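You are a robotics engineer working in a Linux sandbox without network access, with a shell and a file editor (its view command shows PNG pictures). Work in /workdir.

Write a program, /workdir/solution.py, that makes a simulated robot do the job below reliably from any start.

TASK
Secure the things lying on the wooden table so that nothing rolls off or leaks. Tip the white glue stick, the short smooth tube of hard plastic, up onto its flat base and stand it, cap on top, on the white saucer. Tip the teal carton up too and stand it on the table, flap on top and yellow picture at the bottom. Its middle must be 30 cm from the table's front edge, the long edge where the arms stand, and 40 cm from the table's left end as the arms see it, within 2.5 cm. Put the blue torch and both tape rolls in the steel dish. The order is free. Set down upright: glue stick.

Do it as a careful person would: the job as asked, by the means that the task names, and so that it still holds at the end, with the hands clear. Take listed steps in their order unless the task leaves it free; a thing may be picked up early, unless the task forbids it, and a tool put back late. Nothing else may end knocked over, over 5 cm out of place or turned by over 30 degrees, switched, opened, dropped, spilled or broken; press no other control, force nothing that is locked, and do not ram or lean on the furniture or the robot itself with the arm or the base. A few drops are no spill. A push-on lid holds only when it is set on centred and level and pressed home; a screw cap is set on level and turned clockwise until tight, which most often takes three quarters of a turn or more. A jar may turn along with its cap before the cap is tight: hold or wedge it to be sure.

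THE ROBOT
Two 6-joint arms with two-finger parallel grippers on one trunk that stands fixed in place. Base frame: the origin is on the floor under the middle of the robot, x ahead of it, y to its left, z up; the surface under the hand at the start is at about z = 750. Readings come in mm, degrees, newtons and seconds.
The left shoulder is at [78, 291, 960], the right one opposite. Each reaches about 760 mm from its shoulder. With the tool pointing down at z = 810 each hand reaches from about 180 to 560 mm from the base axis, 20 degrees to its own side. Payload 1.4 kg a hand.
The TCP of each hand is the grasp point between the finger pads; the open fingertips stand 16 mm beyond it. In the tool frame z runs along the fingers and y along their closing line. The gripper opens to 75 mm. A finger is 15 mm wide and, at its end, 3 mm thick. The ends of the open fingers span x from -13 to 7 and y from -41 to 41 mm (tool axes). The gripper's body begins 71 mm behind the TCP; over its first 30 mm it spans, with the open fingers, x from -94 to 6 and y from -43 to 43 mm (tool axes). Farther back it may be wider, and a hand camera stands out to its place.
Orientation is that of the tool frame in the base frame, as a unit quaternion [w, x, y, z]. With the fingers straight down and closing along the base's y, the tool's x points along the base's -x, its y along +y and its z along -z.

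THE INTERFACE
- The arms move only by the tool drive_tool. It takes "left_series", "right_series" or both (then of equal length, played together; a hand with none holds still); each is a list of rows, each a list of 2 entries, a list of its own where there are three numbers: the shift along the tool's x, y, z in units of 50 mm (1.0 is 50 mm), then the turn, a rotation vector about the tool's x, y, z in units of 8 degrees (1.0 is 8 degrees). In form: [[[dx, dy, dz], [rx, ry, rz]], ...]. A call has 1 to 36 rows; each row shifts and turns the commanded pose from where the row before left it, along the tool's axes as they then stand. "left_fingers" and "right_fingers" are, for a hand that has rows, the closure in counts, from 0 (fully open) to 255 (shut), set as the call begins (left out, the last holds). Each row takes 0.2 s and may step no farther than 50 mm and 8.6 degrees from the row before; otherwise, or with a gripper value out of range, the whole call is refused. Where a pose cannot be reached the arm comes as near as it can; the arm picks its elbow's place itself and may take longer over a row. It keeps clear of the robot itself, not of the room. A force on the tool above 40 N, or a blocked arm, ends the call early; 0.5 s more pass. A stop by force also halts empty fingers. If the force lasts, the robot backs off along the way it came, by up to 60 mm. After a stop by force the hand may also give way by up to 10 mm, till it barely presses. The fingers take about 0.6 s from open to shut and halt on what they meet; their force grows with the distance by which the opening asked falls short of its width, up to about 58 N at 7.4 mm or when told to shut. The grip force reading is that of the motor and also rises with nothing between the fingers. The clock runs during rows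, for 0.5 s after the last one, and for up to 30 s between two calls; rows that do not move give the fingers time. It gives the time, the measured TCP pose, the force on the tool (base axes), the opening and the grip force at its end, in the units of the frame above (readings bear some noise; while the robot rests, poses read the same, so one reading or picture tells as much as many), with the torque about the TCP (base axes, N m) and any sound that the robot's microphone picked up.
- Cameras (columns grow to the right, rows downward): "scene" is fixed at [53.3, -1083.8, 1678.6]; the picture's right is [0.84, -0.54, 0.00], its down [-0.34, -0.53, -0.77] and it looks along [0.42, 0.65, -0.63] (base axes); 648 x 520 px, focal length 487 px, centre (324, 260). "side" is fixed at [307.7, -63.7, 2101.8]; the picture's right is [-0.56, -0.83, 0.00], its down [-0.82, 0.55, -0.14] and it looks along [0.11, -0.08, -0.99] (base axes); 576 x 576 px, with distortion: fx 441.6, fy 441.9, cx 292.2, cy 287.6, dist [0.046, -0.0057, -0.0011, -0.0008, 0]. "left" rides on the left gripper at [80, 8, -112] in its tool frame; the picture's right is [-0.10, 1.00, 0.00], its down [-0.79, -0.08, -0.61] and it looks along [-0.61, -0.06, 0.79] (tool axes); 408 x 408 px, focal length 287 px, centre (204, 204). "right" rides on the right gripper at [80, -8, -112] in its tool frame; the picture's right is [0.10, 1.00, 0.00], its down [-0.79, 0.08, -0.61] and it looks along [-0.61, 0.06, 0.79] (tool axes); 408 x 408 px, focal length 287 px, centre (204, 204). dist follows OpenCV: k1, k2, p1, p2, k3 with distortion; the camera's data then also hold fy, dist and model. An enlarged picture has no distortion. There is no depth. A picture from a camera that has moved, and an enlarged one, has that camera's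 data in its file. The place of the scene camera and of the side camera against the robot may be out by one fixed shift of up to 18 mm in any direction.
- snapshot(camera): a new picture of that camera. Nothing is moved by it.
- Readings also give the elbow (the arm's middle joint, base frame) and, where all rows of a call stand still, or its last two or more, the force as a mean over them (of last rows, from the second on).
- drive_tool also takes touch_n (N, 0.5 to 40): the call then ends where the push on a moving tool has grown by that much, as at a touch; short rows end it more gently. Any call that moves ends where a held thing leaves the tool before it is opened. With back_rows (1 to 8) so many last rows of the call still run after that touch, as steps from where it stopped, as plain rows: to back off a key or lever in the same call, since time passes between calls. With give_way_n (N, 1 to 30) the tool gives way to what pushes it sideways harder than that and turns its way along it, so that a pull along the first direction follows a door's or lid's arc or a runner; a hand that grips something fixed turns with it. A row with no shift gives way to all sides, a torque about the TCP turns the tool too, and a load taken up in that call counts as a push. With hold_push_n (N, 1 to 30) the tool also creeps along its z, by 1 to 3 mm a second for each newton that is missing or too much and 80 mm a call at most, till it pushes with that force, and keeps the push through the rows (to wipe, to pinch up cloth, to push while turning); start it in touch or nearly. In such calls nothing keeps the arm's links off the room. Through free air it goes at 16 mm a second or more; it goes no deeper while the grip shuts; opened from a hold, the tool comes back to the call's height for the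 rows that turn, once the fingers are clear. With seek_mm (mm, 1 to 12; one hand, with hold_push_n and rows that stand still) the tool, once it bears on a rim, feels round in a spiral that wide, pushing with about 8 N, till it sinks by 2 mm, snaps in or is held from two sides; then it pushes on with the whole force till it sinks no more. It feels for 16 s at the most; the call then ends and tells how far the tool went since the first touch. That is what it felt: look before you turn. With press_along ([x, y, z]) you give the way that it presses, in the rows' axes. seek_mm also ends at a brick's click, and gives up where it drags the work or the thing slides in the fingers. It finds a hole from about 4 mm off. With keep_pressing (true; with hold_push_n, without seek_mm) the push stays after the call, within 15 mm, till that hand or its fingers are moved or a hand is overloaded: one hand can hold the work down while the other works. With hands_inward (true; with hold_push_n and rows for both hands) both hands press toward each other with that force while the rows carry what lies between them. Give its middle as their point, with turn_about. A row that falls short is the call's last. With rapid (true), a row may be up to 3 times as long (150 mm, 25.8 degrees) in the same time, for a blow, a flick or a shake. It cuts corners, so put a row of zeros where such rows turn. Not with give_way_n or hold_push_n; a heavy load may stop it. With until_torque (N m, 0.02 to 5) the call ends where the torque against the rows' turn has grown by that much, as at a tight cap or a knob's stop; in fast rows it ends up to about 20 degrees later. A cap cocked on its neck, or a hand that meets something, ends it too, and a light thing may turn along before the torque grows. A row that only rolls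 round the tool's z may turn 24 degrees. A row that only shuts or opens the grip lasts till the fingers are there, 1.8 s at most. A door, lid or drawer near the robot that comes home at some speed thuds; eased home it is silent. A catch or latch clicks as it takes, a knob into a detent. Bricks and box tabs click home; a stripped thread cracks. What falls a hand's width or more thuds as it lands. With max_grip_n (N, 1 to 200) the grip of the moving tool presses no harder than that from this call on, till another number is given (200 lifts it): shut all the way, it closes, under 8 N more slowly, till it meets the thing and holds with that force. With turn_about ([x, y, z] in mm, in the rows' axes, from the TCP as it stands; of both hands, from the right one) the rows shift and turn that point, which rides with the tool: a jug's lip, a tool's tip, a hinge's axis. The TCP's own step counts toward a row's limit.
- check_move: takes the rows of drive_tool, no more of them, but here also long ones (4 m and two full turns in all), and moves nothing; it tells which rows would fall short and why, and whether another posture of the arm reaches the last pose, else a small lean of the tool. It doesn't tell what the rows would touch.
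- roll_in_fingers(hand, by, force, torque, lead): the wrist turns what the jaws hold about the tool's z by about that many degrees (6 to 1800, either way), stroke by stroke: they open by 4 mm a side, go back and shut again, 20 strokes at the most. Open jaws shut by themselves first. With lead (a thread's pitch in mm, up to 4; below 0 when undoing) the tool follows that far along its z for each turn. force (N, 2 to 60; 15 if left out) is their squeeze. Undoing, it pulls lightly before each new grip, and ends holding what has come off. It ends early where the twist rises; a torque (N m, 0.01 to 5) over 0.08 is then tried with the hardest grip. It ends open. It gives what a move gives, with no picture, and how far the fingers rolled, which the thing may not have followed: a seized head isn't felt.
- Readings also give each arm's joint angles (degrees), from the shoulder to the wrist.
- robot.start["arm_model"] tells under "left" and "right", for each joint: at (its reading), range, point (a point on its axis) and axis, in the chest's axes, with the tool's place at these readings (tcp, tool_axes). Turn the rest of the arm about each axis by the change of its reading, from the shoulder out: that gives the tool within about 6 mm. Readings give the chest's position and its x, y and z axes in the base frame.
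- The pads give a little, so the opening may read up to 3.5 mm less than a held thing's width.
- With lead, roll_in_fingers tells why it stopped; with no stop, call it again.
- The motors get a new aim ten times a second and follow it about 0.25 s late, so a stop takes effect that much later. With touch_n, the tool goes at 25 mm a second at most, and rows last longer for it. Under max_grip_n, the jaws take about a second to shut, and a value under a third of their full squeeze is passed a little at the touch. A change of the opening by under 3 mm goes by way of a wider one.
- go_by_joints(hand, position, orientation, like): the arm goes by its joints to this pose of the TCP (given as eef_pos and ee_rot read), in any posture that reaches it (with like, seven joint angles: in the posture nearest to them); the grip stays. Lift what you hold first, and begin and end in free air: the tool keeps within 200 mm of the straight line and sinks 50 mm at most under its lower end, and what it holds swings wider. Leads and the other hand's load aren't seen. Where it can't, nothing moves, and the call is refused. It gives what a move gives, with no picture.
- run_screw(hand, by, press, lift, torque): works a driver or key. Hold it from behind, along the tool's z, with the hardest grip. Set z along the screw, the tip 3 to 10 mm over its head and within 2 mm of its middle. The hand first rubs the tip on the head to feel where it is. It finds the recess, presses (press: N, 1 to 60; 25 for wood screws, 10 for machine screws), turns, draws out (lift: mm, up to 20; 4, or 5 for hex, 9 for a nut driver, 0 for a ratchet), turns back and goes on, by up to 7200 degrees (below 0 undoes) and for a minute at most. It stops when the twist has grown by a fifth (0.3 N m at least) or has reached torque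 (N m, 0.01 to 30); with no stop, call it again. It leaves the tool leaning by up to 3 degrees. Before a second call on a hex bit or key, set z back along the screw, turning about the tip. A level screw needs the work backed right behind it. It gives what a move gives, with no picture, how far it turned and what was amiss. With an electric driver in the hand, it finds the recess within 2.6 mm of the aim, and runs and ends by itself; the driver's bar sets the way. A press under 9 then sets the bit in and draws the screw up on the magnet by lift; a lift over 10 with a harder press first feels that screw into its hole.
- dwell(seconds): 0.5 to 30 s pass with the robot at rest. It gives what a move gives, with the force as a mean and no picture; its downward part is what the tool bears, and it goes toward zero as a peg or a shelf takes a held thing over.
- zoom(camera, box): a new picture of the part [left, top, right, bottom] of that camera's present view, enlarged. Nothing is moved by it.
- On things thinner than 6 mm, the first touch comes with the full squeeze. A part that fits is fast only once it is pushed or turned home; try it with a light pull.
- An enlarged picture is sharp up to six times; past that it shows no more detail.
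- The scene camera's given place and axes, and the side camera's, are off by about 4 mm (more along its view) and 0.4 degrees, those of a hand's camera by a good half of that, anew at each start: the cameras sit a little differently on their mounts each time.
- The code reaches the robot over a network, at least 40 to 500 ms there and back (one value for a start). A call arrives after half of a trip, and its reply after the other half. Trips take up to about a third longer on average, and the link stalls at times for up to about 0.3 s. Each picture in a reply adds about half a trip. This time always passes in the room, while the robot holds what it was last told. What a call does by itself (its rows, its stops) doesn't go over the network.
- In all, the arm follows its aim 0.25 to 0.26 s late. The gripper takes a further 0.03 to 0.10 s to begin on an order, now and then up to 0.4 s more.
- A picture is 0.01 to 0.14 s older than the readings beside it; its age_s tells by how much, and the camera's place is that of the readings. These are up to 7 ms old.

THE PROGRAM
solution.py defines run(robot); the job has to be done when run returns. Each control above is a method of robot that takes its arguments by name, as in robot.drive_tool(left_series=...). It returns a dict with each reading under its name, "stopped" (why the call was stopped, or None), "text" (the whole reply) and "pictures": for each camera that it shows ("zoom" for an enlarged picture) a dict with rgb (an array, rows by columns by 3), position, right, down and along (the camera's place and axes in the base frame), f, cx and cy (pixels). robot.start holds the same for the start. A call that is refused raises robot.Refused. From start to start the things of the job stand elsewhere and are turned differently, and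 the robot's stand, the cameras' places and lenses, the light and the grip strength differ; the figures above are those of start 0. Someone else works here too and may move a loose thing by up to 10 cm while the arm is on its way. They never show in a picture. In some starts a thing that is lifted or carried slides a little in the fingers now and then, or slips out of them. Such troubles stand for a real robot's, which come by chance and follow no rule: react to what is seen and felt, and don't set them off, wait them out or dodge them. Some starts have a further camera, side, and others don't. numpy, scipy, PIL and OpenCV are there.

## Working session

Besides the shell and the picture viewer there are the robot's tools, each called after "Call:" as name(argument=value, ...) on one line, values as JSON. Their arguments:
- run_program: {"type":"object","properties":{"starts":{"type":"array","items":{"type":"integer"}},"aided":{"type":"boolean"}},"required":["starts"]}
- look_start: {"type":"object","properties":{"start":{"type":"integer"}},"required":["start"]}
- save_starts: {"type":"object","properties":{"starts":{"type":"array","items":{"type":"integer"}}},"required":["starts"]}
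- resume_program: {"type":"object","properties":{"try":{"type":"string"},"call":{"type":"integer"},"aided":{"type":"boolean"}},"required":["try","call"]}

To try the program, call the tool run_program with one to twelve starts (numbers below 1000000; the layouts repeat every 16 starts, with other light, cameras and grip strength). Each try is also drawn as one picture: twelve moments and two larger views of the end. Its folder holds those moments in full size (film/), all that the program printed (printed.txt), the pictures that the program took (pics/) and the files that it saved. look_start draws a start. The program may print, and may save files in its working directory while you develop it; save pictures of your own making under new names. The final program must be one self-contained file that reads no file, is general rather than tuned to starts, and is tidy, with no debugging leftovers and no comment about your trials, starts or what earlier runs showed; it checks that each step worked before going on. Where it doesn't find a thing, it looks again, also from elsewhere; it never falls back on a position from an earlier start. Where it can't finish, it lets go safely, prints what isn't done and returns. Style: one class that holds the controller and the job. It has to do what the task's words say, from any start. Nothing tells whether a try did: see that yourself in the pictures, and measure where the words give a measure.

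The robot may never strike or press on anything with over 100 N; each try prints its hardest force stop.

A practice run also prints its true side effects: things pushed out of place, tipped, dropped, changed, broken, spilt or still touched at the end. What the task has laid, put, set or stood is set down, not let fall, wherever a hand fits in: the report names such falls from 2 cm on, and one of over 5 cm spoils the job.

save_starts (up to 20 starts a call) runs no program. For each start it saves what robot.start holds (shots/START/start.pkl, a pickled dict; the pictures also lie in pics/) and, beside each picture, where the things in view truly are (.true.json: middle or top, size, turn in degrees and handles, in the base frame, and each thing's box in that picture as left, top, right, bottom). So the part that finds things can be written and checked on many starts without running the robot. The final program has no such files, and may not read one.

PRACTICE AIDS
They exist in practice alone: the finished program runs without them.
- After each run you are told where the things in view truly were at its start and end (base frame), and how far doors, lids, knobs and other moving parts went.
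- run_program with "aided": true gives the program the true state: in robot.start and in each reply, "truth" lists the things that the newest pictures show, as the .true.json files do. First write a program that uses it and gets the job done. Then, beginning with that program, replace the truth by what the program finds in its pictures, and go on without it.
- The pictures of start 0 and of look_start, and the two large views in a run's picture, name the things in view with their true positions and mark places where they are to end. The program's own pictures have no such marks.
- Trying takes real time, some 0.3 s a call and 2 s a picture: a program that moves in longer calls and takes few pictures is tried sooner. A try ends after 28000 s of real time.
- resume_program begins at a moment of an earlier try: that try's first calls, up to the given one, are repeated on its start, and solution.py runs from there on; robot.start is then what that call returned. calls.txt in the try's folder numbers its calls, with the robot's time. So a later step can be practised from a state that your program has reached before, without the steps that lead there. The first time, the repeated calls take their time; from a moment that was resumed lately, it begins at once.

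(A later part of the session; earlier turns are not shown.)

```bash
cd /workdir/dev; ls; wc -l src/*.py; cat build.sh; cat src/00_head.py src/10_geo.py src/20_motion.py
```

```text
__pycache__
build.sh
collect_body.py
core.py
dbg.py
dbgcls.py
dump.py
ed.py
exp1.py
exp2.py
exp3.py
feas.py
kin.py
m.py
mont.py
pnp.py
rec.py
sights37.pkl
sights5.pkl
src
st.py
t1.py
t10.py
t11.py
t12.py
t13.py
t14.py
t15.py
t16.py
t17.py
t18.py
t19.py
t2.py
t20.py
t21.py
t22.py
t23.py
t24.py
t25.py
t26.py
t27.py
t28.py
t3.py
t4.py
t5.py
t6.py
t7.py
t8.py
t9.py
truepose.py
viz.py
   71 src/00_head.py
  138 src/10_geo.py
   92 src/20_motion.py
   97 src/30_pictures.py
  191 src/40_calib.py
  225 src/50_things.py
  209 src/60_plan.py
  190 src/70_job.py
 1213 total
#!/bin/bash
# usage: build.sh [experiment file]; without one, the plain solution
cd /workdir/dev; cat src/*.py > core.py
if [ -n "$1" ]; then (cat core.py; echo; echo "import sys; sys.path.insert(0,'/workdir/dev')"; cat $1) > ../solution.py; else cp core.py ../solution.py; fi
"""Stand up the glue stick and the carton, and put the torch and the tape rolls in the dish.

The arms and the scene camera are first calibrated against each other on the grain of the table.
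Then each thing is found by its outline, moved along a planned route, and looked at again.
Lengths are in mm and angles in degrees.  A pose is a 4 x 4 matrix in the base frame.
"""
from itertools import product
from types import SimpleNamespace

import cv2
import numpy as np
from scipy.optimize import least_squares
from scipy.spatial.transform import Rotation

X, Y, Z = np.eye(3)
TABLE, TABLE_THICKNESS = 750.0, 14.0
CARTON_FROM_FRONT, CARTON_FROM_LEFT = 300.0, 400.0

# The arms: link lengths, each hand camera's place and axes in the tool frame, and the joints' friction.
SIDES = {"left": 1, "right": -1}
UPPER_ARM, FOREARM, ELBOW_KINK = 264.0, 252.24, 13.76
WRIST, HAND, HAND_OFFSET = 74.0, 166.3, 44.0
CAMERA_AT, CAMERA_RIGHT, CAMERA_ALONG = (79.6, 7.7, -111.3), (-0.0974, 0.9952, 0.0), (-0.6091, -0.0596, 0.7909)
FINGERTIPS = np.array([[6.3, -39, 16], [6.3, 39, 16]])
OPENING = 75.0
FRICTION = np.array([0.2, 0.6, 0.35, 0.28, 0.33, 0.28])
STAND_FRONT, STAND_TOP = 166.0, 864.0
PARKED = np.array([-100.0, -25.0, 80.0, 80.0, 90.0, 0.0])
READY = np.array([-10.0, -5.0, 100.0, 80.0, 90.0, 0.0])

# Where the left hand looks from to calibrate itself (x, y, z, lean, heading); the right one mirrors it.
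LOOKOUTS = ((380, 200, 930, 0, 0), (450, 240, 910, 0, -85), (400, 70, 910, 0, 35),
            (510, 60, 920, 28, -45), (500, 130, 910, 18, 55), (370, 150, 900, -12, -25))

# The part of the table's plane that is mapped: least x, least y, depth, width.
MAP = (150.0, -560.0, 660, 1040)

# The gaps that are told apart between the hand and a thing, how high a thing is lifted, and the push that stops a hand.
GAPS, LIFT, TOUCH = (1, 4, 8, 14), 48.0, 12.0

# The least match with a picture for a thing to count as seen, and as surely seen.
SEEN, SURE = 0.5, 0.72

# The things, each with its z along its axis, towards the cap, flap or head.
#   rings: z and the two half widths of the outer shape; power: 2 for a round section, more for a square one
#   hollow: half widths and height over the table, from the rim in to the floor
#   colours: what its outline is filled with, the telling one first; bands: from z, to z, colour, least share
#   rests: turn about z, tilt of z from the vertical and height of the middle, for each way it can rest
#   repeat: the turn about z after which it is gripped the same; grips: where along z
#   lowest: the fingertips' least height over what it rests on; squeeze: in N
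SHAPES = {
    "glue stick": dict(rings=[(-40.8, 10, 10), (40.8, 10, 10)], colours=("pale",), bands=[(-38, 38, "pale", 0.9)],
                       rests=[(0, 90, 10), (0, 0, 40.8)], repeat=15, grips=(6, -2), lowest=2, squeeze=20),
    "carton": dict(rings=[(-71, 29, 21), (71, 29, 21)], power=60, colours=("teal", "grey"),
                   bands=[(20, 68, "teal", 0.7), (-40, -15, "teal", 0.5), (-70, -48, "unteal", 0.3),
                          (71.01, 72, "teal", 0.4), (-72, -71.01, "unteal", 0.7)],
                   rests=[(90, 90, 21), (0, 90, 29), (0, 0, 71), (0, 180, 71)], repeat=90, grips=(0, 14, 30),
                   lowest=5, squeeze=25),
    "torch": dict(rings=[(-65, 14, 14), (20, 15, 15), (35, 18, 18), (65, 18, 18)], colours=("blue", "teal", "dark"),
                  bands=[(15, 60, "blue", 0.6), (-48, -18, "dark", 0.7)],
                  rests=[(0, 88, 17)], repeat=90, grips=(-19, -26), lowest=7, squeeze=30),
    "tape roll": dict(rings=[(-12.5, 16.5, 16.5), (-10, 17.7, 17.7), (10, 17.7, 17.7), (12.5, 16.5, 16.5)], colours=("pink", "pale"),
                      bands=[(-11, 11, "pink", 0.85), (12.6, 13, "grey", 0.7), (-13, -12.6, "grey", 0.7)],
                      rests=[(0, 0, 12.5), (0, 90, 18)], repeat=15, grips=(0,), lowest=8, squeeze=15),
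    "dish": dict(rings=[(35, 92, 54.5), (38, 91, 53.5)], power=2.3, colours=("grey", "blue", "pink"),
                 bands=[(38.01, 39, "unwood", 0.9)], rests=[(0, 0, 0)],
                 hollow=[(92, 54.5, 39), (85, 49.5, 38), (73, 44.5, 4)]),
    "saucer": dict(rings=[(15.5, 60, 60), (17.5, 60, 60)], colours=("pale",), bands=[(17.51, 18, "pale", 0.9)],
                   rests=[(0, 0, 0)], hollow=[(60, 60, 18), (44, 44, 14), (34, 34, 5)]),
}


class TableJob:
    """The controller of both arms and the job that they do."""

    class Trouble(Exception):
        """A step didn't work."""

    class Thing:
        """One of the things of the job: its shape, where it was last seen, and what has been tried with it."""

        def __init__(self, name, power=2, hollow=None, **shape):
            vars(self).update(shape, name=name, power=power, hollow=hollow, pose=None, match=0, failures=[], stopovers=0)

    def __init__(self, robot):
        self.robot = robot
        self.reading = robot.start
        ranges = np.delete(robot.start["arm_model"]["left"]["range"], 2, axis=0)
        self.low, self.high = ranges.T
        self.aim = {side: self.read_pose(side) for side in SIDES}
        self.bias = {side: np.zeros(6) for side in SIDES}
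        self.errors = {side: np.zeros(15) for side in SIDES}
        self.fingertips = {side: [] for side in SIDES}
        self.sights = []
        self.camera_error = np.zeros(6)
        self.wood = {}
        self.grain = self.corner = self.clutter = self.overview = None
        self.things = [self.model(name) for name in ("dish", "saucer", "carton", "torch", "glue stick",
                                                     "tape roll", "tape roll")]
        self.dish, self.saucer, self.carton, self.torch, self.stick, *self.rolls = self.things

    # ---------------------------------------------------------------- geometry

    @staticmethod
    def pose(at=(0, 0, 0), turn=(0, 0, 0), axes=None):
        """Poses from places and either rotation vectors or matrices of axes."""
        if axes is None:
            turn = np.radians(turn)
            axes = Rotation.from_rotvec(turn.reshape(-1, 3)).as_matrix().reshape(turn.shape + (3,))
        at = np.asarray(at, float)
        out = np.zeros(np.broadcast_shapes(at.shape[:-1], axes.shape[:-2]) + (4, 4))
        out[..., :3, :3], out[..., :3, 3], out[..., 3, 3] = axes, at, 1
        return out

    @staticmethod
    def carry(pose, points):
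        return points @ np.swapaxes(pose[..., :3, :3], -1, -2) + pose[..., None, :3, 3]

    @staticmethod
    def turn_of(pose):
        return np.degrees(Rotation.from_matrix(pose[..., :3, :3]).as_rotvec())

    def nudge(self, pose, step):
        """The pose shifted by step[:3] and turned about its own origin by step[3:], in base axes."""
        return self.pose(pose[:3, 3] + step[..., :3], axes=self.pose(turn=step[..., 3:])[..., :3, :3] @ pose[:3, :3])

    # ---------------------------------------------------------------- the arms' model

    def forward(self, side, joints):
        """The tool's pose at these joint angles, and the middles of the wrist's three motors."""
        sign = SIDES[side]
        pan, lift, bend, pitch, swing, roll = np.moveaxis(np.radians(joints), -1, 0)[..., None]
        out = np.cos(pan) * X - sign * np.sin(pan) * Y
        across = np.cross(Z, out)
        upper, fore, down = (np.sin(a) * out + np.cos(a) * Z
                             for a in (lift, lift + bend - np.radians(ELBOW_KINK), lift + bend + pitch))
        elbow = np.array([60.0, 300 * sign, 960]) + 20 * out + UPPER_ARM * upper
        wrist = elbow + FOREARM * fore
        centre = wrist + WRIST * down
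        z = np.sin(swing) * down - sign * np.cos(swing) * across
        inward = np.cross(across, down)
        x = np.cos(roll) * inward - sign * np.sin(roll) * np.cross(z, inward)
        tool = self.pose(centre + HAND * z + HAND_OFFSET * x, axes=np.stack([x, np.cross(z, x), z], -1))
        return tool, np.stack([wrist, centre, centre - 65 * inward], -2)

    def inverse(self, side, tool):
        """The joint angles for a pose of the tool, and by how much the arm is longer than needed."""
        sign = SIDES[side]
        x, z = tool[..., :3, 0], tool[..., :3, 2]
        centre = tool[..., :3, 3] - HAND * z - HAND_OFFSET * x - [60.0, 300 * sign, 960]
        pan = np.arctan2(centre[..., 1], centre[..., 0])
        out = np.cos(pan)[..., None] * X + np.sin(pan)[..., None] * Y
        across = np.cross(Z, out)
        pitch = np.arctan2((z * out).sum(-1), z[..., 2])
        ahead = np.hypot(centre[..., 0], centre[..., 1]) - 20 - WRIST * np.sin(pitch)
        above = centre[..., 2] - WRIST * np.cos(pitch)
        span = np.hypot(ahead, above)
        lift = np.arctan2(ahead, above) - np.arccos(np.clip(
            (UPPER_ARM ** 2 + span ** 2 - FOREARM ** 2) / (2 * UPPER_ARM * span), -1, 1))
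        bend = np.radians(ELBOW_KINK) + np.arccos(np.clip(
            (span ** 2 - UPPER_ARM ** 2 - FOREARM ** 2) / (2 * UPPER_ARM * FOREARM), -1, 1))
        inward = np.cos(pitch)[..., None] * out - np.sin(pitch)[..., None] * Z
        swing = np.arccos(np.clip(-sign * (z * across).sum(-1), -1, 1))
        roll = -sign * np.arctan2((x * np.cross(z, inward)).sum(-1), (x * inward).sum(-1))
        pitch = (pitch - lift - bend + np.pi) % (2 * np.pi) - np.pi
        joints = np.degrees(np.stack([-sign * pan, lift, bend, pitch, swing, roll], -1))
        return joints, UPPER_ARM + FOREARM - span

    @staticmethod
    def sag(joints):
        """How far the wrist's joints give under the hand's weight."""
        slope, swing = np.radians(joints[..., 1:4].sum(-1, keepdims=True)), np.radians(joints[..., 4:5])
        return ((0.77 + 0.39 * np.sin(swing)) * np.sin(slope) * np.eye(6)[3]
                - 0.39 * np.cos(swing) * np.cos(slope) * np.eye(6)[4])

    def tool_at(self, side, joints, errors=None):
        """Where the tool truly is when the joints read so."""
        errors = self.errors[side] if errors is None else errors
        return self.pose(errors[6:9]) @ self.forward(side, joints + errors[:6] + self.sag(joints))[0]

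    def joints_for(self, side, tool):
        """What the joints read when the tool truly is there, and their least distance from any limit."""
        errors = self.errors[side]
        joints, spare = self.inverse(side, self.pose(-errors[6:9]) @ tool)
        read = joints - errors[:6] - self.sag(joints - errors[:6])
        room = np.minimum(np.minimum(joints, read) - self.low, self.high - np.maximum(joints, read)).min(-1)
        return read, np.minimum(room, spare / 2)

    def mount(self, side, errors=None):
        """The hand camera's pose in the tool frame."""
        errors = self.errors[side] if errors is None else errors
        mirror = np.array([1, SIDES[side], 1])
        right, along = CAMERA_RIGHT * mirror * SIDES[side], CAMERA_ALONG * mirror
        return self.nudge(self.camera_pose(CAMERA_AT * mirror, right, along), errors[9:])

    def camera_pose(self, position, right, along):
        u, _, v = np.linalg.svd(np.stack([right, np.cross(along, right), along], 1))
        return self.pose(position, axes=u @ v)

    def read_pose(self, side):
        axes = Rotation.from_quat(np.roll(self.reading[side + "_ee_rot"], -1)).as_matrix()
        return self.pose(self.reading[side + "_eef_pos"], axes=axes)

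    def joints(self, side):
        return self.inverse(side, self.read_pose(side))[0]

    def tool(self, side):
        return self.tool_at(side, self.joints(side))


    # ---------------------------------------------------------------- motion

    def drive(self, side, path, **options):
        """Command one row for each set of joint angles in the path."""
        poses = self.forward(side, np.clip(path, self.low + 0.2, self.high - 0.2))[0]
        for first in range(0, len(poses), 36):
            self.send(side, poses[first:first + 36], **options)

    def send(self, side, poses, **options):
        steps = np.linalg.inv(np.concatenate([self.aim[side][None], poses[:-1]])) @ poses
        rows = np.stack([steps[:, :3, 3] / 50, self.turn_of(steps) / 8], 1).tolist()
        self.reading = self.robot.drive_tool(**{side + "_series": rows}, **options)
        self.aim[side] = poses[-1]
        if self.reading["stopped"] or "out of reach" in self.reading["text"]:
            self.aim[side], self.bias[side] = self.read_pose(side), np.zeros(6)
            raise self.Trouble(f"the {side} arm stopped: {self.reading['stopped'] or 'out of reach'}")

    def follow(self, side, corners, stride=32.0, **options):
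        """Go through these joint angles at an even pace, leading each joint by its friction."""
        corners = np.vstack([self.joints(side), corners])
        share = np.linspace(0, len(corners) - 1, 30 * len(corners))
        fine = np.stack([np.interp(share, np.arange(len(corners)), column) for column in corners.T], 1)
        poses = self.forward(side, fine)[0]
        steps = np.linalg.inv(poses[:-1]) @ poses[1:]
        cost = np.maximum(np.linalg.norm(steps[:, :3, 3], axis=1) / stride,
                          np.linalg.norm(self.turn_of(steps), axis=1) / min(5.5, stride / 4))
        cost = np.r_[0, np.cumsum(cost + 1e-9)]
        count = int(cost[-1]) + 3
        pace = np.minimum(1, np.minimum(np.arange(1, count + 1), np.arange(count, 0, -1)) / 2)
        marks = np.cumsum(pace) / pace.sum() * cost[-1]
        path = np.stack([np.interp(marks, cost, column) for column in fine.T], 1)
        way = np.clip(np.diff(path, axis=0, prepend=corners[:1]) / (0.12 * pace / min(pace.sum(), 4))[:, None], -1, 1)
        path = path + self.bias[side] + FRICTION * way
        gap = self.inverse(side, self.aim[side])[0] - path[0]
        lead_in = path[0] + gap * np.linspace(1, 0, int(abs(gap).sum() / 4) + 2)[1:-1, None]
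        self.drive(side, np.vstack([lead_in, path]), **options)

    def straight(self, side, target, stride=14.0, **options):
        """Take the tool along a straight line to a pose."""
        start = self.tool(side)
        step = np.r_[(target - start)[:3, 3], self.turn_of(target @ np.linalg.inv(start))]
        self.follow(side, self.joints_for(side, self.nudge(start, np.linspace(0, step, 7)[1:]))[0], stride, **options)

    def settle(self, side, target, tolerance=1.6):
        """Work off what friction and load have left between the tool and its target; returns what remains."""
        wanted = self.joints_for(side, target)[0]
        for attempt in range(5):
            tool = self.tool(side)
            miss = np.linalg.norm((target - tool)[:3, 3])
            if attempt == 4 or max(miss, 1.5 * np.linalg.norm(self.turn_of(target @ np.linalg.inv(tool)))) < tolerance:
                return miss
            self.bias[side] = np.clip(self.bias[side] + 0.6 * (wanted - self.joints(side)), -2, 2)
            self.follow(side, wanted)

    def set_fingers(self, side, opening, squeeze=200):
        """Open or shut the fingers with the arm at rest; returns the opening that they reach."""
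        counts = int(round(255 * (1 - min(opening / OPENING, 1))))
        self.send(side, np.array([self.aim[side]] * 3), **{side + "_fingers": counts}, max_grip_n=squeeze)
        return self.reading[side + "_width"]

    def jump(self, side, joints):
        """Go by the joints through free air; this also makes the commanded pose known exactly."""
        target = self.forward(side, joints)[0]
        self.reading = self.robot.go_by_joints(
            hand=side, position=target[:3, 3].tolist(), like=np.insert(joints, 2, 0).tolist(),
            orientation=np.roll(Rotation.from_matrix(target[:3, :3]).as_quat(), 1).tolist())
        self.aim[side], self.bias[side] = target, np.zeros(6)

    def travel(self, side, joints, heights, load=None):
        """Go to these joint angles on the lowest arch that keeps the arm and its load clear."""
        if self.joints(side)[0] < READY[0] - 45:
            self.follow(side, READY)
        start, share = self.joints(side), np.linspace(0, 1, 33)[1:, None]
        arch = np.sqrt(np.abs(np.sin(np.pi * share)))
        points = self.hand_points(self.reading[side + "_width"])
        points = points if load is None else np.r_[points, load]
        paths, rooms = [], []
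        for rise, draw_in in product((0, 3, 6, 9, 13, 18, 25, 35), (0, 0.7)):
            path = start + (joints - start) * share ** 2 * (3 - 2 * share) + rise * arch * [0, -1, draw_in, 0, 0, 0]
            paths.append(np.clip(path, self.low + 1.5, self.high - 1.5))
            rooms.append(self.room(side, paths[-1][:-1], points, heights, sink=10 * arch[:-1]).min() - 0.02 * rise)
        if max(rooms) < -2:
            raise self.Trouble(f"the {side} arm finds no clear way")
        self.follow(side, paths[np.argmax(rooms)], 32 if load is None else 24)

    def park(self, side):
        """Take an arm up and out of the scene camera's view."""
        if abs(self.joints(side) - PARKED).max() > 5:
            self.travel(side, READY, self.heights())
            self.jump(side, READY)
            self.follow(side, PARKED)
```

```bash
cd /workdir/dev; cat src/70_job.py
```

```text
    # ---------------------------------------------------------------- keeping track of the things

    def hand_picture(self, side, load=None):
        """A picture from a hand, with the parts marked that its fingers and its load hide."""
        shot, tool = self.picture(side), self.tool(side)
        parts = [self.finger_points(self.reading[side + "_width"], way) for way in (-1, 1)]
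        parts += [np.array(list(product((-94, -6), (-70, 70), (-58, -71))))] + ([] if load is None else [load])
        shot.hidden = [self.carry(tool, part) for part in parts]
        return shot

    def find(self, shot, thing):
        """Look for a thing where it was and then anywhere in the picture; returns whether it is seen."""
        twins = [roll.pose[:3, 3] for roll in self.rolls
                 if thing in self.rolls and roll is not thing and roll.pose is not None]
        stowed = thing in (self.torch, *self.rolls) and self.is_done(thing)

        def allowed(points):
            free = ~(stowed & self.inside(self.dish, points, -10))
            for twin in twins:
                free = free & (np.linalg.norm((points - twin)[..., :2], axis=-1) > 28)
            return free

        found = [(None, 0.0) if thing.pose is None or stowed else self.confirm(shot, thing, thing.pose)]
        if found[0][1] < SURE:
            found.append(self.search(shot, thing, allowed))
        pose, match = max(found, key=lambda item: item[1])
        if match >= (SURE if stowed else SEEN):
            if thing is self.dish and thing.pose is not None:
                pose = pose @ self.pose(turn=180 * Z * (pose[:3, 0] @ thing.pose[:3, 0] < 0))
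                for content in filter(self.is_done, (self.torch, *self.rolls)):
                    content.pose = pose @ np.linalg.inv(thing.pose) @ content.pose
            thing.pose, thing.match = pose, match
        return stowed or match >= SEEN

    def look_over(self):
        """Bring every thing's pose up to date from above; what isn't seen there is sought with the hands."""
        for side in SIDES:
            self.park(side)
        self.overview = self.overview or self.survey()
        lost = {thing: thing.pose for thing in sorted(self.things, key=self.is_done)
                if not self.find(self.overview, thing)}
        for thing in lost:
            thing.pose = None
        self.map_clutter(self.overview)
        self.overview = None
        for thing, last in lost.items():
            self.seek(thing, last)

    def seek(self, thing, last):
        """Look for a thing with the hands' cameras, first over the place where it was."""
        places = [(x, y) for x in (330, 480) for y in (200, 50, -100, -250)]
        for x, y in ([] if last is None else [last[:2, 3]]) + places:
            views = np.array([self.looking_down([x + 60, y, height], lean, heading)
                              for height, lean, heading in product((930, 900), (0, 20, 35), (0, -40, 40))])
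            heights = self.heights()
            fits = {side: self.fitness(side, views, 10 * Z, OPENING, heights, 12) for side in SIDES}
            side = max(SIDES, key=lambda side: fits[side].max())
            if fits[side].max() > 0.4:
                self.go_over(side, views[np.argmax(np.minimum(fits[side], 1))], heights)
                if self.find(self.hand_picture(side), thing):
                    return

    # ---------------------------------------------------------------- moving one thing

    def go_over(self, side, tool, heights, load=None):
        """Bring one hand to a pose in free air, with the other out of its way."""
        for other in SIDES.keys() - {side}:
            self.park(other)
        self.travel(side, self.joints_for(side, tool)[0], heights, load)

    def holds(self, move):
        return abs(self.reading[move.side + "_width"] + 1.5 - move.width) < 6

    def pick(self, move):
        """Check from close by that the thing is still there, then grip and lift it."""
        side, thing = move.side, move.thing
        away = self.pose(self.way_out(thing, thing.pose, thing.pose @ move.grasp))
        self.set_fingers(side, OPENING)
        self.go_over(side, away @ thing.pose @ move.grasp, self.heights())
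        pose, match = self.confirm(self.hand_picture(side), thing, thing.pose)
        if match < SEEN or np.abs(pose - thing.pose)[:3, 3].max() > 12 or pose[:3, 2] @ thing.pose[:3, 2] < 0.9:
            raise self.Trouble(f"the {thing.name} isn't where it was")
        thing.pose, tool = pose, pose @ move.grasp
        self.set_fingers(side, self.openings(move.width, self.inside(self.dish, pose[:3, 3])))
        self.straight(side, self.pose(0.5 * away[:3, 3]) @ tool)
        self.settle(side, self.pose(0.5 * away[:3, 3]) @ tool, 2.5)
        self.straight(side, tool, touch_n=TOUCH)
        if self.settle(side, tool) > 5:
            raise self.Trouble(f"the fingers don't get round the {thing.name}")
        self.set_fingers(side, 0, thing.squeeze)
        if not self.holds(move):
            raise self.Trouble(f"the fingers missed the {thing.name}")
        move.origin = pose
        self.straight(side, self.pose(LIFT * Z) @ tool)

    def bring(self, move, goal):
        """Carry the held thing over a pose."""
        load = self.carry(np.linalg.inv(move.grasp), move.thing.skin[::2])
        self.go_over(move.side, self.pose(LIFT * Z) @ goal @ move.grasp, move.heights, load)
        if not self.holds(move):
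            raise self.Trouble(f"the {move.thing.name} slipped")

    def check_vessel(self, move):
        """Look whether the dish or saucer under the held thing is still there, and follow a small shift of it."""
        vessel = self.saucer if move.thing is self.stick else self.dish
        shot = self.hand_picture(move.side, self.carry(np.linalg.inv(move.grasp), move.thing.corners))
        pose, match = self.confirm(shot, vessel, vessel.pose)
        move.vessel = pose, match

    def lower(self, move, goal):
        """Lower the held thing in small steps until it bears on something."""
        side, tool = move.side, goal @ move.grasp
        self.straight(side, self.pose(15 * Z) @ tool, touch_n=TOUCH)
        self.settle(side, self.pose(15 * Z) @ tool)
        for height in range(11, -16, -3):
            self.straight(side, self.pose(height * Z) @ tool)
            if self.tool(side)[2, 3] - tool[2, 3] - height > 5:
                return self.straight(side, self.tool(side))
        raise self.Trouble(f"the {move.thing.name} meets nothing to rest on")

    def let_go(self, move, goal):
        """Open the fingers and draw the hand clear."""
        side, thing = move.side, move.thing
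        self.set_fingers(side, self.openings(move.width, self.inside(self.dish, goal[:3, 3])))
        thing.pose, move.origin = goal, None
        tool = self.tool(side)
        self.straight(side, self.pose(self.way_out(thing, goal, tool)) @ tool)

    def make(self, move):
        """Carry out a planned move, and see from the hand how the thing has come to rest."""
        side, thing = move.side, move.thing
        self.pick(move)
        self.bring(move, move.goal)
        if move.final and thing is not self.carton:
            self.check_vessel(move)
        self.lower(move, move.goal)
        self.let_go(move, move.goal)
        thing.stopovers += not move.final
        self.set_fingers(side, OPENING)
        pose, match = self.confirm(self.hand_picture(side), thing, move.goal)
        if match >= SEEN:
            thing.pose, thing.match = pose, match

    def recover(self, move):
        """After a trouble, put back what is still held, and get the hand up and open."""
        side = move.side
        move.thing.failures.append((side, move.grasp))
        if move.origin is not None and self.holds(move):
            self.straight(side, self.pose(30 * Z) @ self.tool(side))
            origin = move.origin
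            self.bring(move, origin)
            self.lower(move, origin)
            self.let_go(move, origin)
        else:
            self.set_fingers(side, min(self.reading[side + "_width"] + 12, OPENING))
            self.straight(side, self.pose(LIFT * Z) @ self.tool(side))

    # ---------------------------------------------------------------- the job

    def get_ready(self):
        for side in SIDES:
            self.jump(side, READY)
            self.follow(side, PARKED)
        self.overview = self.survey()
        self.calibrate(self.overview)
        self.find_corner(self.overview)

    def undone(self):
        return [thing for thing in (self.torch, *self.rolls, self.carton, self.stick) if not self.is_done(thing)]

    def work(self):
        self.get_ready()
        for _ in range(16):
            self.look_over()
            move = next(filter(None, map(self.plan, self.undone())), None)
            if move is None:
                break
            try:
                self.make(move)
            except self.Trouble as trouble:
                print(trouble)
                self.recover(move)
        for side in SIDES:
            self.park(side)
        print("Not done: " + ", ".join(thing.name for thing in self.undone()) if self.undone() else "Done.")


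def run(robot):
    TableJob(robot).work()
```

```bash
cd /workdir/dev; cat src/30_pictures.py src/40_calib.py
```

```text
    # ---------------------------------------------------------------- pictures

    def picture(self, camera, box=None):
        """An enlarged picture of a camera, with the camera's corrected pose."""
        height, width = self.robot.start["pictures"][camera]["rgb"].shape[:2]
        box = np.clip([0, 0, width, height] if box is None else box, 0, [width, height] * 2)
        data = self.robot.zoom(camera=camera, box=[int(edge) for edge in box])["pictures"]["zoom"]
        shot = self.view(camera, data)
        shot.rgb = data["rgb"].astype(np.float32)
        return shot

    def view(self, camera, data=None):
        """A camera's lens and present pose, without a picture."""
        data = self.robot.start["pictures"][camera] if data is None else data
        shot = SimpleNamespace(camera=camera, size=np.array(data["rgb"].shape[1::-1]), f=data["f"],
                               middle=np.array([data["cx"], data["cy"]]) - 0.5)
        if camera in SIDES:
            shot.joints = self.joints(camera)
        else:
            shot.stated = self.camera_pose(data["position"], data["right"], data["along"])
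        self.place_camera(shot)
        return shot

    def place_camera(self, shot):
        if shot.camera in SIDES:
            shot.pose = self.tool_at(shot.camera, shot.joints) @ self.mount(shot.camera)
        else:
            shot.pose = self.nudge(shot.stated, self.camera_error * (shot.camera == "scene"))

    @staticmethod
    def project(shot, points):
        local = (points - shot.pose[:3, 3]) @ shot.pose[:3, :3]
        return shot.middle + shot.f * local[..., :2] / np.maximum(local[..., 2:], 1e-3)

    @staticmethod
    def hit(camera, rays, height=TABLE):
        """Where rays, given in a camera's axes, meet a level plane."""
        rays = rays @ np.swapaxes(camera[..., :3, :3], -1, -2)
        origin = camera[..., None, :3, 3]
        return origin + rays * (height - origin[..., 2:]) / rays[..., 2:]

    @staticmethod
    def sample(image, at):
        """The image's values at (column, row) places; zero outside it."""
        flat = np.asarray(at, np.float32).reshape(-1, at.shape[-2], 2)
        return cv2.remap(image, flat, None, cv2.INTER_LINEAR).reshape(at.shape[:-1] + image.shape[2:])

    @staticmethod
    def from_above(shot, image, corner, shape, pitch=1.0, height=TABLE):
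        """An image of the shot redrawn on a level plane, with rows along x and columns along y."""
        lens = np.array([[shot.f, 0, shot.middle[0]], [0, shot.f, shot.middle[1]], [0, 0, 1]])
        warp = lens @ shot.pose[:3, :3].T @ np.c_[pitch * Y, pitch * X, np.r_[corner, height] - shot.pose[:3, 3]]
        out = cv2.warpPerspective(image, warp, shape[::-1], flags=cv2.INTER_LINEAR | cv2.WARP_INVERSE_MAP)
        out[warp[2, 0] * np.arange(shape[1]) + warp[2, 1] * np.arange(shape[0])[:, None] + warp[2, 2] <= 0] = 0
        return out

    @staticmethod
    def blur(image, mask, sigma):
        """A blur that takes in the masked pixels only."""
        return cv2.GaussianBlur(image * mask, (0, 0), sigma) / (cv2.GaussianBlur(mask, (0, 0), sigma) + 1e-6)

    @staticmethod
    def is_wood(rgb):
        red, green, blue = cv2.split(cv2.GaussianBlur(rgb, (0, 0), 1))
        return (blue < 0.76 * green) & (red > 0.82 * green) & (red < 1.45 * green) & (green > 10)

    def survey(self, camera="scene"):
        """Enlarged pictures of the working part of the table, joined into one of even brightness."""
        whole = self.view(camera)
        grid = np.stack(np.meshgrid(np.linspace(170, 730, 15), np.linspace(-480, 450, 24), [TABLE]), -1).reshape(-1, 3)
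        spots = self.project(whole, grid)
        low, high = np.clip([spots.min(0), spots.max(0)], 0, whole.size).astype(int)
        scale = np.clip(1.25 * np.linalg.norm(whole.pose[:3, 3] - [450, 0, TABLE]) / whole.f, 2, 4)
        tile = (whole.size / scale).astype(int)
        counts = np.maximum(np.ceil((high - low - 8) / (tile - 8)), 1).astype(int)
        joined = SimpleNamespace(**vars(whole))
        joined.f, joined.middle = whole.f * scale, (whole.middle - low) * scale
        joined.size = ((high - low) * scale).astype(int)
        total, weight = np.zeros((*joined.size[::-1], 3), np.float32), np.zeros(joined.size[::-1], np.float32)
        for top in np.linspace(low[1], max(high[1] - tile[1], 0), counts[1]):
            for left in np.linspace(low[0], max(high[0] - tile[0], 0), counts[0]):
                if not np.all((spots > [left, top]) & (spots < tile + [left, top]), axis=1).any():
                    continue
                shot = self.picture(camera, [left, top, left + tile[0], top + tile[1]])
                ratio = joined.f / shot.f
                warp = np.c_[ratio * np.eye(2), joined.middle - ratio * shot.middle]
                fade = np.minimum.outer(*[np.minimum(np.arange(n), np.arange(n)[::-1]) for n in shot.size[::-1]])
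                fade = cv2.warpAffine(np.clip(fade - 1, 0, 20).astype(np.float32), warp, tuple(joined.size))
                rgb = cv2.warpAffine(shot.rgb, warp, tuple(joined.size), flags=cv2.INTER_CUBIC)
                shared = (fade > 0) & (weight > 0)
                if shared.sum() > 200:
                    rgb *= (total[shared] / weight[shared, None]).sum() / rgb[shared].sum()
                total += rgb * fade[..., None]
                weight += fade
        joined.rgb = np.maximum(total, 0) / np.maximum(weight, 1e-6)[..., None]
        return joined

    # ---------------------------------------------------------------- calibration on the wood's grain

    def grain_of(self, shot, corner, shape, pitch, sigma):
        """The wood's grain seen from above, band-passed and of even contrast, and where there is wood."""
        rgb = self.from_above(shot, shot.rgb, corner, shape, pitch)
        rim = 2 * int(4.5 / pitch) + 1
        mask = cv2.erode(self.is_wood(rgb).astype(np.float32), np.ones((rim, rim)))
        light = np.log(rgb[..., 0] + rgb[..., 1] + 1e-3)
        band = (self.blur(light, mask, sigma / pitch) - self.blur(light, mask, 3 * sigma / pitch)) * mask
        return band / np.sqrt(self.blur(band * band, mask, 8 / pitch) + 1e-5), cv2.erode(mask, np.ones((3, 3)))

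    def map_grain(self, overview):
        """Keep the grain, coarse and fine, with its slopes, as the map that the hand cameras are placed on."""
        self.grain = []
        for sigma in (2.0, 1.2):
            band, mask = self.grain_of(overview, MAP[:2], MAP[2:], 1.0, sigma)
            self.grain.append(cv2.merge([band, *np.gradient(band), mask]))

    def on_map(self, image, points):
        return self.sample(image, points[..., 1::-1] - MAP[1::-1])

    def grain_points(self, shot, pitch, sigma):
        """Shuffled points of the grain in a hand's picture: rays, values, slopes along y, and lines' headings."""
        origin = shot.pose[:3, 3]
        reach = np.clip(1.5 * (origin[2] - TABLE), 280, 420)
        size = int(2 * reach / pitch)
        band, mask = self.grain_of(shot, origin[:2] - reach, (size, size), pitch, sigma)
        cells = np.argwhere(mask > 0)
        cells = np.random.default_rng(0).permutation(cells[np.hypot(*(cells * pitch - reach).T) < reach])[:20000]
        points = np.c_[origin[:2] - reach + cells * pitch, np.full(len(cells), TABLE)]
        slope_x, slope_y = np.gradient(band, pitch)
        heading = (cv2.GaussianBlur(part * mask, (0, 0), 8 / pitch)[tuple(cells.T)]
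                   for part in (slope_x ** 2 - slope_y ** 2, 2 * slope_x * slope_y, slope_x ** 2 + slope_y ** 2))
        cosine, sine, energy = heading
        return ((points - origin) @ shot.pose[:3, :3], band[tuple(cells.T)], slope_y[tuple(cells.T)],
                (cosine + 1j * sine) / (energy + 1e-9))

    def settle_on_grain(self, camera, rays, values, layer, rounds, damping=0.01):
        """Refine a camera's pose until its grain lies on the map's; returns the pose and their correlation."""
        for _ in range(rounds):
            points = self.hit(camera, rays)
            arms = points - camera[:3, 3]
            found = self.on_map(layer, points)
            slope = np.c_[found[:, 1:3], -(found[:, 1:3] * arms[:, :2]).sum(1) / arms[:, 2]]
            rates = np.c_[slope, np.radians(np.cross(arms, slope))]
            seen = found[:, 3] > 0.99
            misfit = values - found[:, 0]
            weighted = rates * (0.1 * seen / (1 + misfit ** 2))[:, None]
            camera = self.nudge(camera, 1.5 * np.linalg.solve(weighted.T @ rates + damping * np.eye(6),
                                                              weighted.T @ misfit))
        ours, theirs = values[seen], found[seen, 0]
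        return camera, (ours @ theirs) / np.sqrt((ours @ ours) * (theirs @ theirs) + 1e-9) * (seen.mean() > 0.3)

    def search_grain(self, shot):
        """Bring a hand camera that may be several degrees off near its true pose."""
        rays, _, _, heading = (part[:1500] for part in self.grain_points(shot, 1.5, 1.3))
        if len(rays) < 1500:
            return
        rays = rays @ shot.pose[:3, :3].T
        lever = np.linalg.inv(self.mount(shot.camera))

        def turned(camera, turn):
            return self.nudge(camera @ lever, np.r_[0, 0, 0, turn]) @ np.linalg.inv(lever)

        def crooked(lean):
            line = np.array([lean[0], 1, lean[1]]) - rays * lean[1] / rays[:, 2:]
            return np.r_[abs(heading) ** 3 * (np.arctan2(-line[:, 0], line[:, 1]) - np.angle(heading) / 2), lean * 0.05]

        # The grain runs along the table, which gives two angles; the third, the height and x are searched.
        lean = least_squares(crooked, [0, 0], loss="cauchy", f_scale=0.02).x
        shot.pose = turned(shot.pose, np.degrees([-lean[1], 0, lean[0]]))
        rays, values, _, _ = self.grain_points(shot, 2.0, 2.0)
        band = np.ascontiguousarray(self.grain[0][..., 0])
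        trials = []
        for pitch in range(-9, 10):
            for rise in range(-20, 21, 4):
                cameras = self.pose(np.arange(-30, 31, 2)[:, None] * X + rise * Z) @ turned(shot.pose, pitch * Y)
                fits = self.on_map(band, self.hit(cameras, rays[:800])) @ values[:800]
                trials.append((fits.max(), cameras[fits.argmax()]))
        trials.sort(key=lambda trial: -trial[0])
        shot.pose = max((self.settle_on_grain(camera, rays[:2000], values[:2000], self.grain[0], 8, 0.3)
                         for _, camera in trials[:12]), key=lambda result: result[1])[0]

    def locate_camera(self, shot, overview):
        """Find a hand camera's true pose from the grain and note what it tells; returns whether that succeeded."""
        rays, values, _, _ = self.grain_points(shot, 2.0, 2.0)
        if len(rays) < 1500:
            return False
        shot.pose = self.settle_on_grain(shot.pose, rays[:3000], values[:3000], self.grain[0], 8, 0.3)[0]
        rays, values, slopes, _ = self.grain_points(shot, 1.2, 1.2)
        if len(rays) < 5000:
            return False
        camera = self.settle_on_grain(shot.pose, rays[:5000], values[:5000], self.grain[1], 6)[0]
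        # Only scratches and specks tell the place along the grain.
        shifts = np.arange(-35, 36)
        cameras = self.pose(shifts[:, None] * Y) @ camera
        fits = self.on_map(np.ascontiguousarray(self.grain[1][..., 2]), self.hit(cameras, rays)) @ slopes
        best = fits.argmax()
        shot.pose, match = self.settle_on_grain(cameras[best], rays, values, self.grain[1], 10)
        shot.rays = rays[:40]
        points = self.hit(shot.pose, shot.rays)
        shot.seen = (points - overview.pose[:3, 3]) @ overview.pose[:3, :3]
        # How shifts of those points, each across the grain and all together along it, tell the tool's error.
        mount = self.mount(shot.camera)
        nudged = self.nudge(shot.pose @ np.linalg.inv(mount), np.diag([0.8] * 3 + [0.15] * 3)) @ mount
        shot.gain = np.linalg.pinv(self.shifts_on_grain(self.hit(nudged, shot.rays) - points))
        return match > 0.55 and fits[best] > 1.6 * fits[abs(shifts - shifts[best]) > 6].max()

    @staticmethod
    def shifts_on_grain(shifts):
        return np.concatenate([shifts[..., 0], shifts[..., 1].mean(-1, keepdims=True)], -1)

    def learn_from(self, shot, overview, known=True):
        """Place a hand's picture on the map and, if that works, keep it for the calibration."""
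        for search in (False, True)[not known:]:
            self.place_camera(shot)
            if search:
                self.search_grain(shot)
            if self.locate_camera(shot, overview):
                self.sights.append(shot)
                return True
        return False

    def find_fingertips(self, side, shots):
        """The rays to the open fingers' tips, which are the part of all these pictures that is never wood."""
        stack = np.array([shot.rgb for shot in shots])
        yellow = np.sort((stack @ [1, 1, -2]).astype(np.float32), 0)[-2]
        shot = SimpleNamespace(**{**vars(shots[0]), "pose": self.mount(side, np.zeros(15))})
        for tip in FINGERTIPS:
            left, top = self.project(shot, tip).astype(int) - 16
            part = cv2.resize(yellow[top:top + 40, left:left + 32], None, fx=4, fy=4, interpolation=cv2.INTER_CUBIC)
            labels = cv2.connectedComponents(np.uint8(part < (np.median(part[:16]) + np.percentile(part, 4)) / 2))[1]
            rows, columns = np.nonzero(labels == np.bincount(labels.ravel(), minlength=2)[1:].argmax() + 1)
            end = columns[rows < rows.min(initial=999) + 8]
            if len(end) and rows.min() > 8 and np.ptp(end) < 36:
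                spot = np.array([left + (end.mean() + 0.5) / 4, top + rows.min() / 4]) - 0.5
                self.fingertips[side].append((tip, (spot - shot.middle) / shot.f))

    def fit_errors(self, sides, overview, camera_too=False):
        """Fit the joints' zeros, the shoulders' places and the cameras' mounts, and if asked the overview's camera."""
        spread = np.r_[[1.0] * 3, [4.0] * 3, [15.0] * 3, [2.5] * 3, [0.25] * 3]
        stacks = [[np.array([getattr(shot, name) for shot in self.sights if shot.camera == side])
                   for name in ("joints", "rays", "seen", "gain")] for side in sides]

        def misfit(values):
            parts = [values[-6:] / ([10.0] * 3 + [0.4] * 3)]
            above = self.nudge(overview.stated, values[-6:]) if camera_too else overview.pose
            for side, errors, (joints, rays, seen, gain) in zip(sides, values[:-6].reshape(-1, 15), stacks):
                mount = self.mount(side, errors)
                shifts = self.hit(self.tool_at(side, joints, errors) @ mount, rays) - self.hit(above, seen)
                parts += [errors / spread, (self.shifts_on_grain(shifts)[:, None] @ gain).ravel()]
                for tip, ray in self.fingertips[side]:
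                    local = (tip - mount[:3, 3]) @ mount[:3, :3]
                    parts.append((local[:2] / local[2] - ray) / 0.002)
            return np.concatenate(parts)

        start = np.concatenate([self.errors[side] for side in sides] + [self.camera_error])
        values = least_squares(misfit, start, loss="soft_l1", f_scale=2, x_scale="jac", ftol=1e-4).x
        self.errors.update(zip(sides, values[:-6].reshape(-1, 15)))
        if camera_too:
            self.camera_error = values[-6:]

    def looking_down(self, at, lean=0.0, heading=0.0):
        """The tool at a place, leaning forward from straight down and then turned about the vertical."""
        return self.pose(at, heading * Z) @ self.pose(turn=(180 - lean) * Y)

    def calibrate(self, overview):
        """Look at the table from several postures of each arm and learn the arms' and the overview's errors."""
        self.map_grain(overview)
        for side, sign in SIDES.items():
            self.follow(side, READY)
            shots, placed = [], 0
            for x, y, z, lean, heading in LOOKOUTS:
                target = self.looking_down([x, sign * y, z], lean, sign * heading)
                self.follow(side, self.inverse(side, target)[0])
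                shots.append(self.picture(side))
                if self.learn_from(shots[-1], overview, placed > 1):
                    placed += 1
                    self.fit_errors([side], overview)
            self.follow(side, [READY, PARKED])
            if placed < 3:
                raise self.Trouble(f"the {side} hand's camera can't be placed over the table")
            self.find_fingertips(side, shots)
        self.fit_errors(list(SIDES), overview, camera_too=True)
        self.place_camera(overview)
        self.map_grain(overview)
        shots, self.sights = self.sights, []
        for shot in shots:
            self.learn_from(shot, overview)
        self.fit_errors(list(SIDES), overview, camera_too=True)
        self.place_camera(overview)
```

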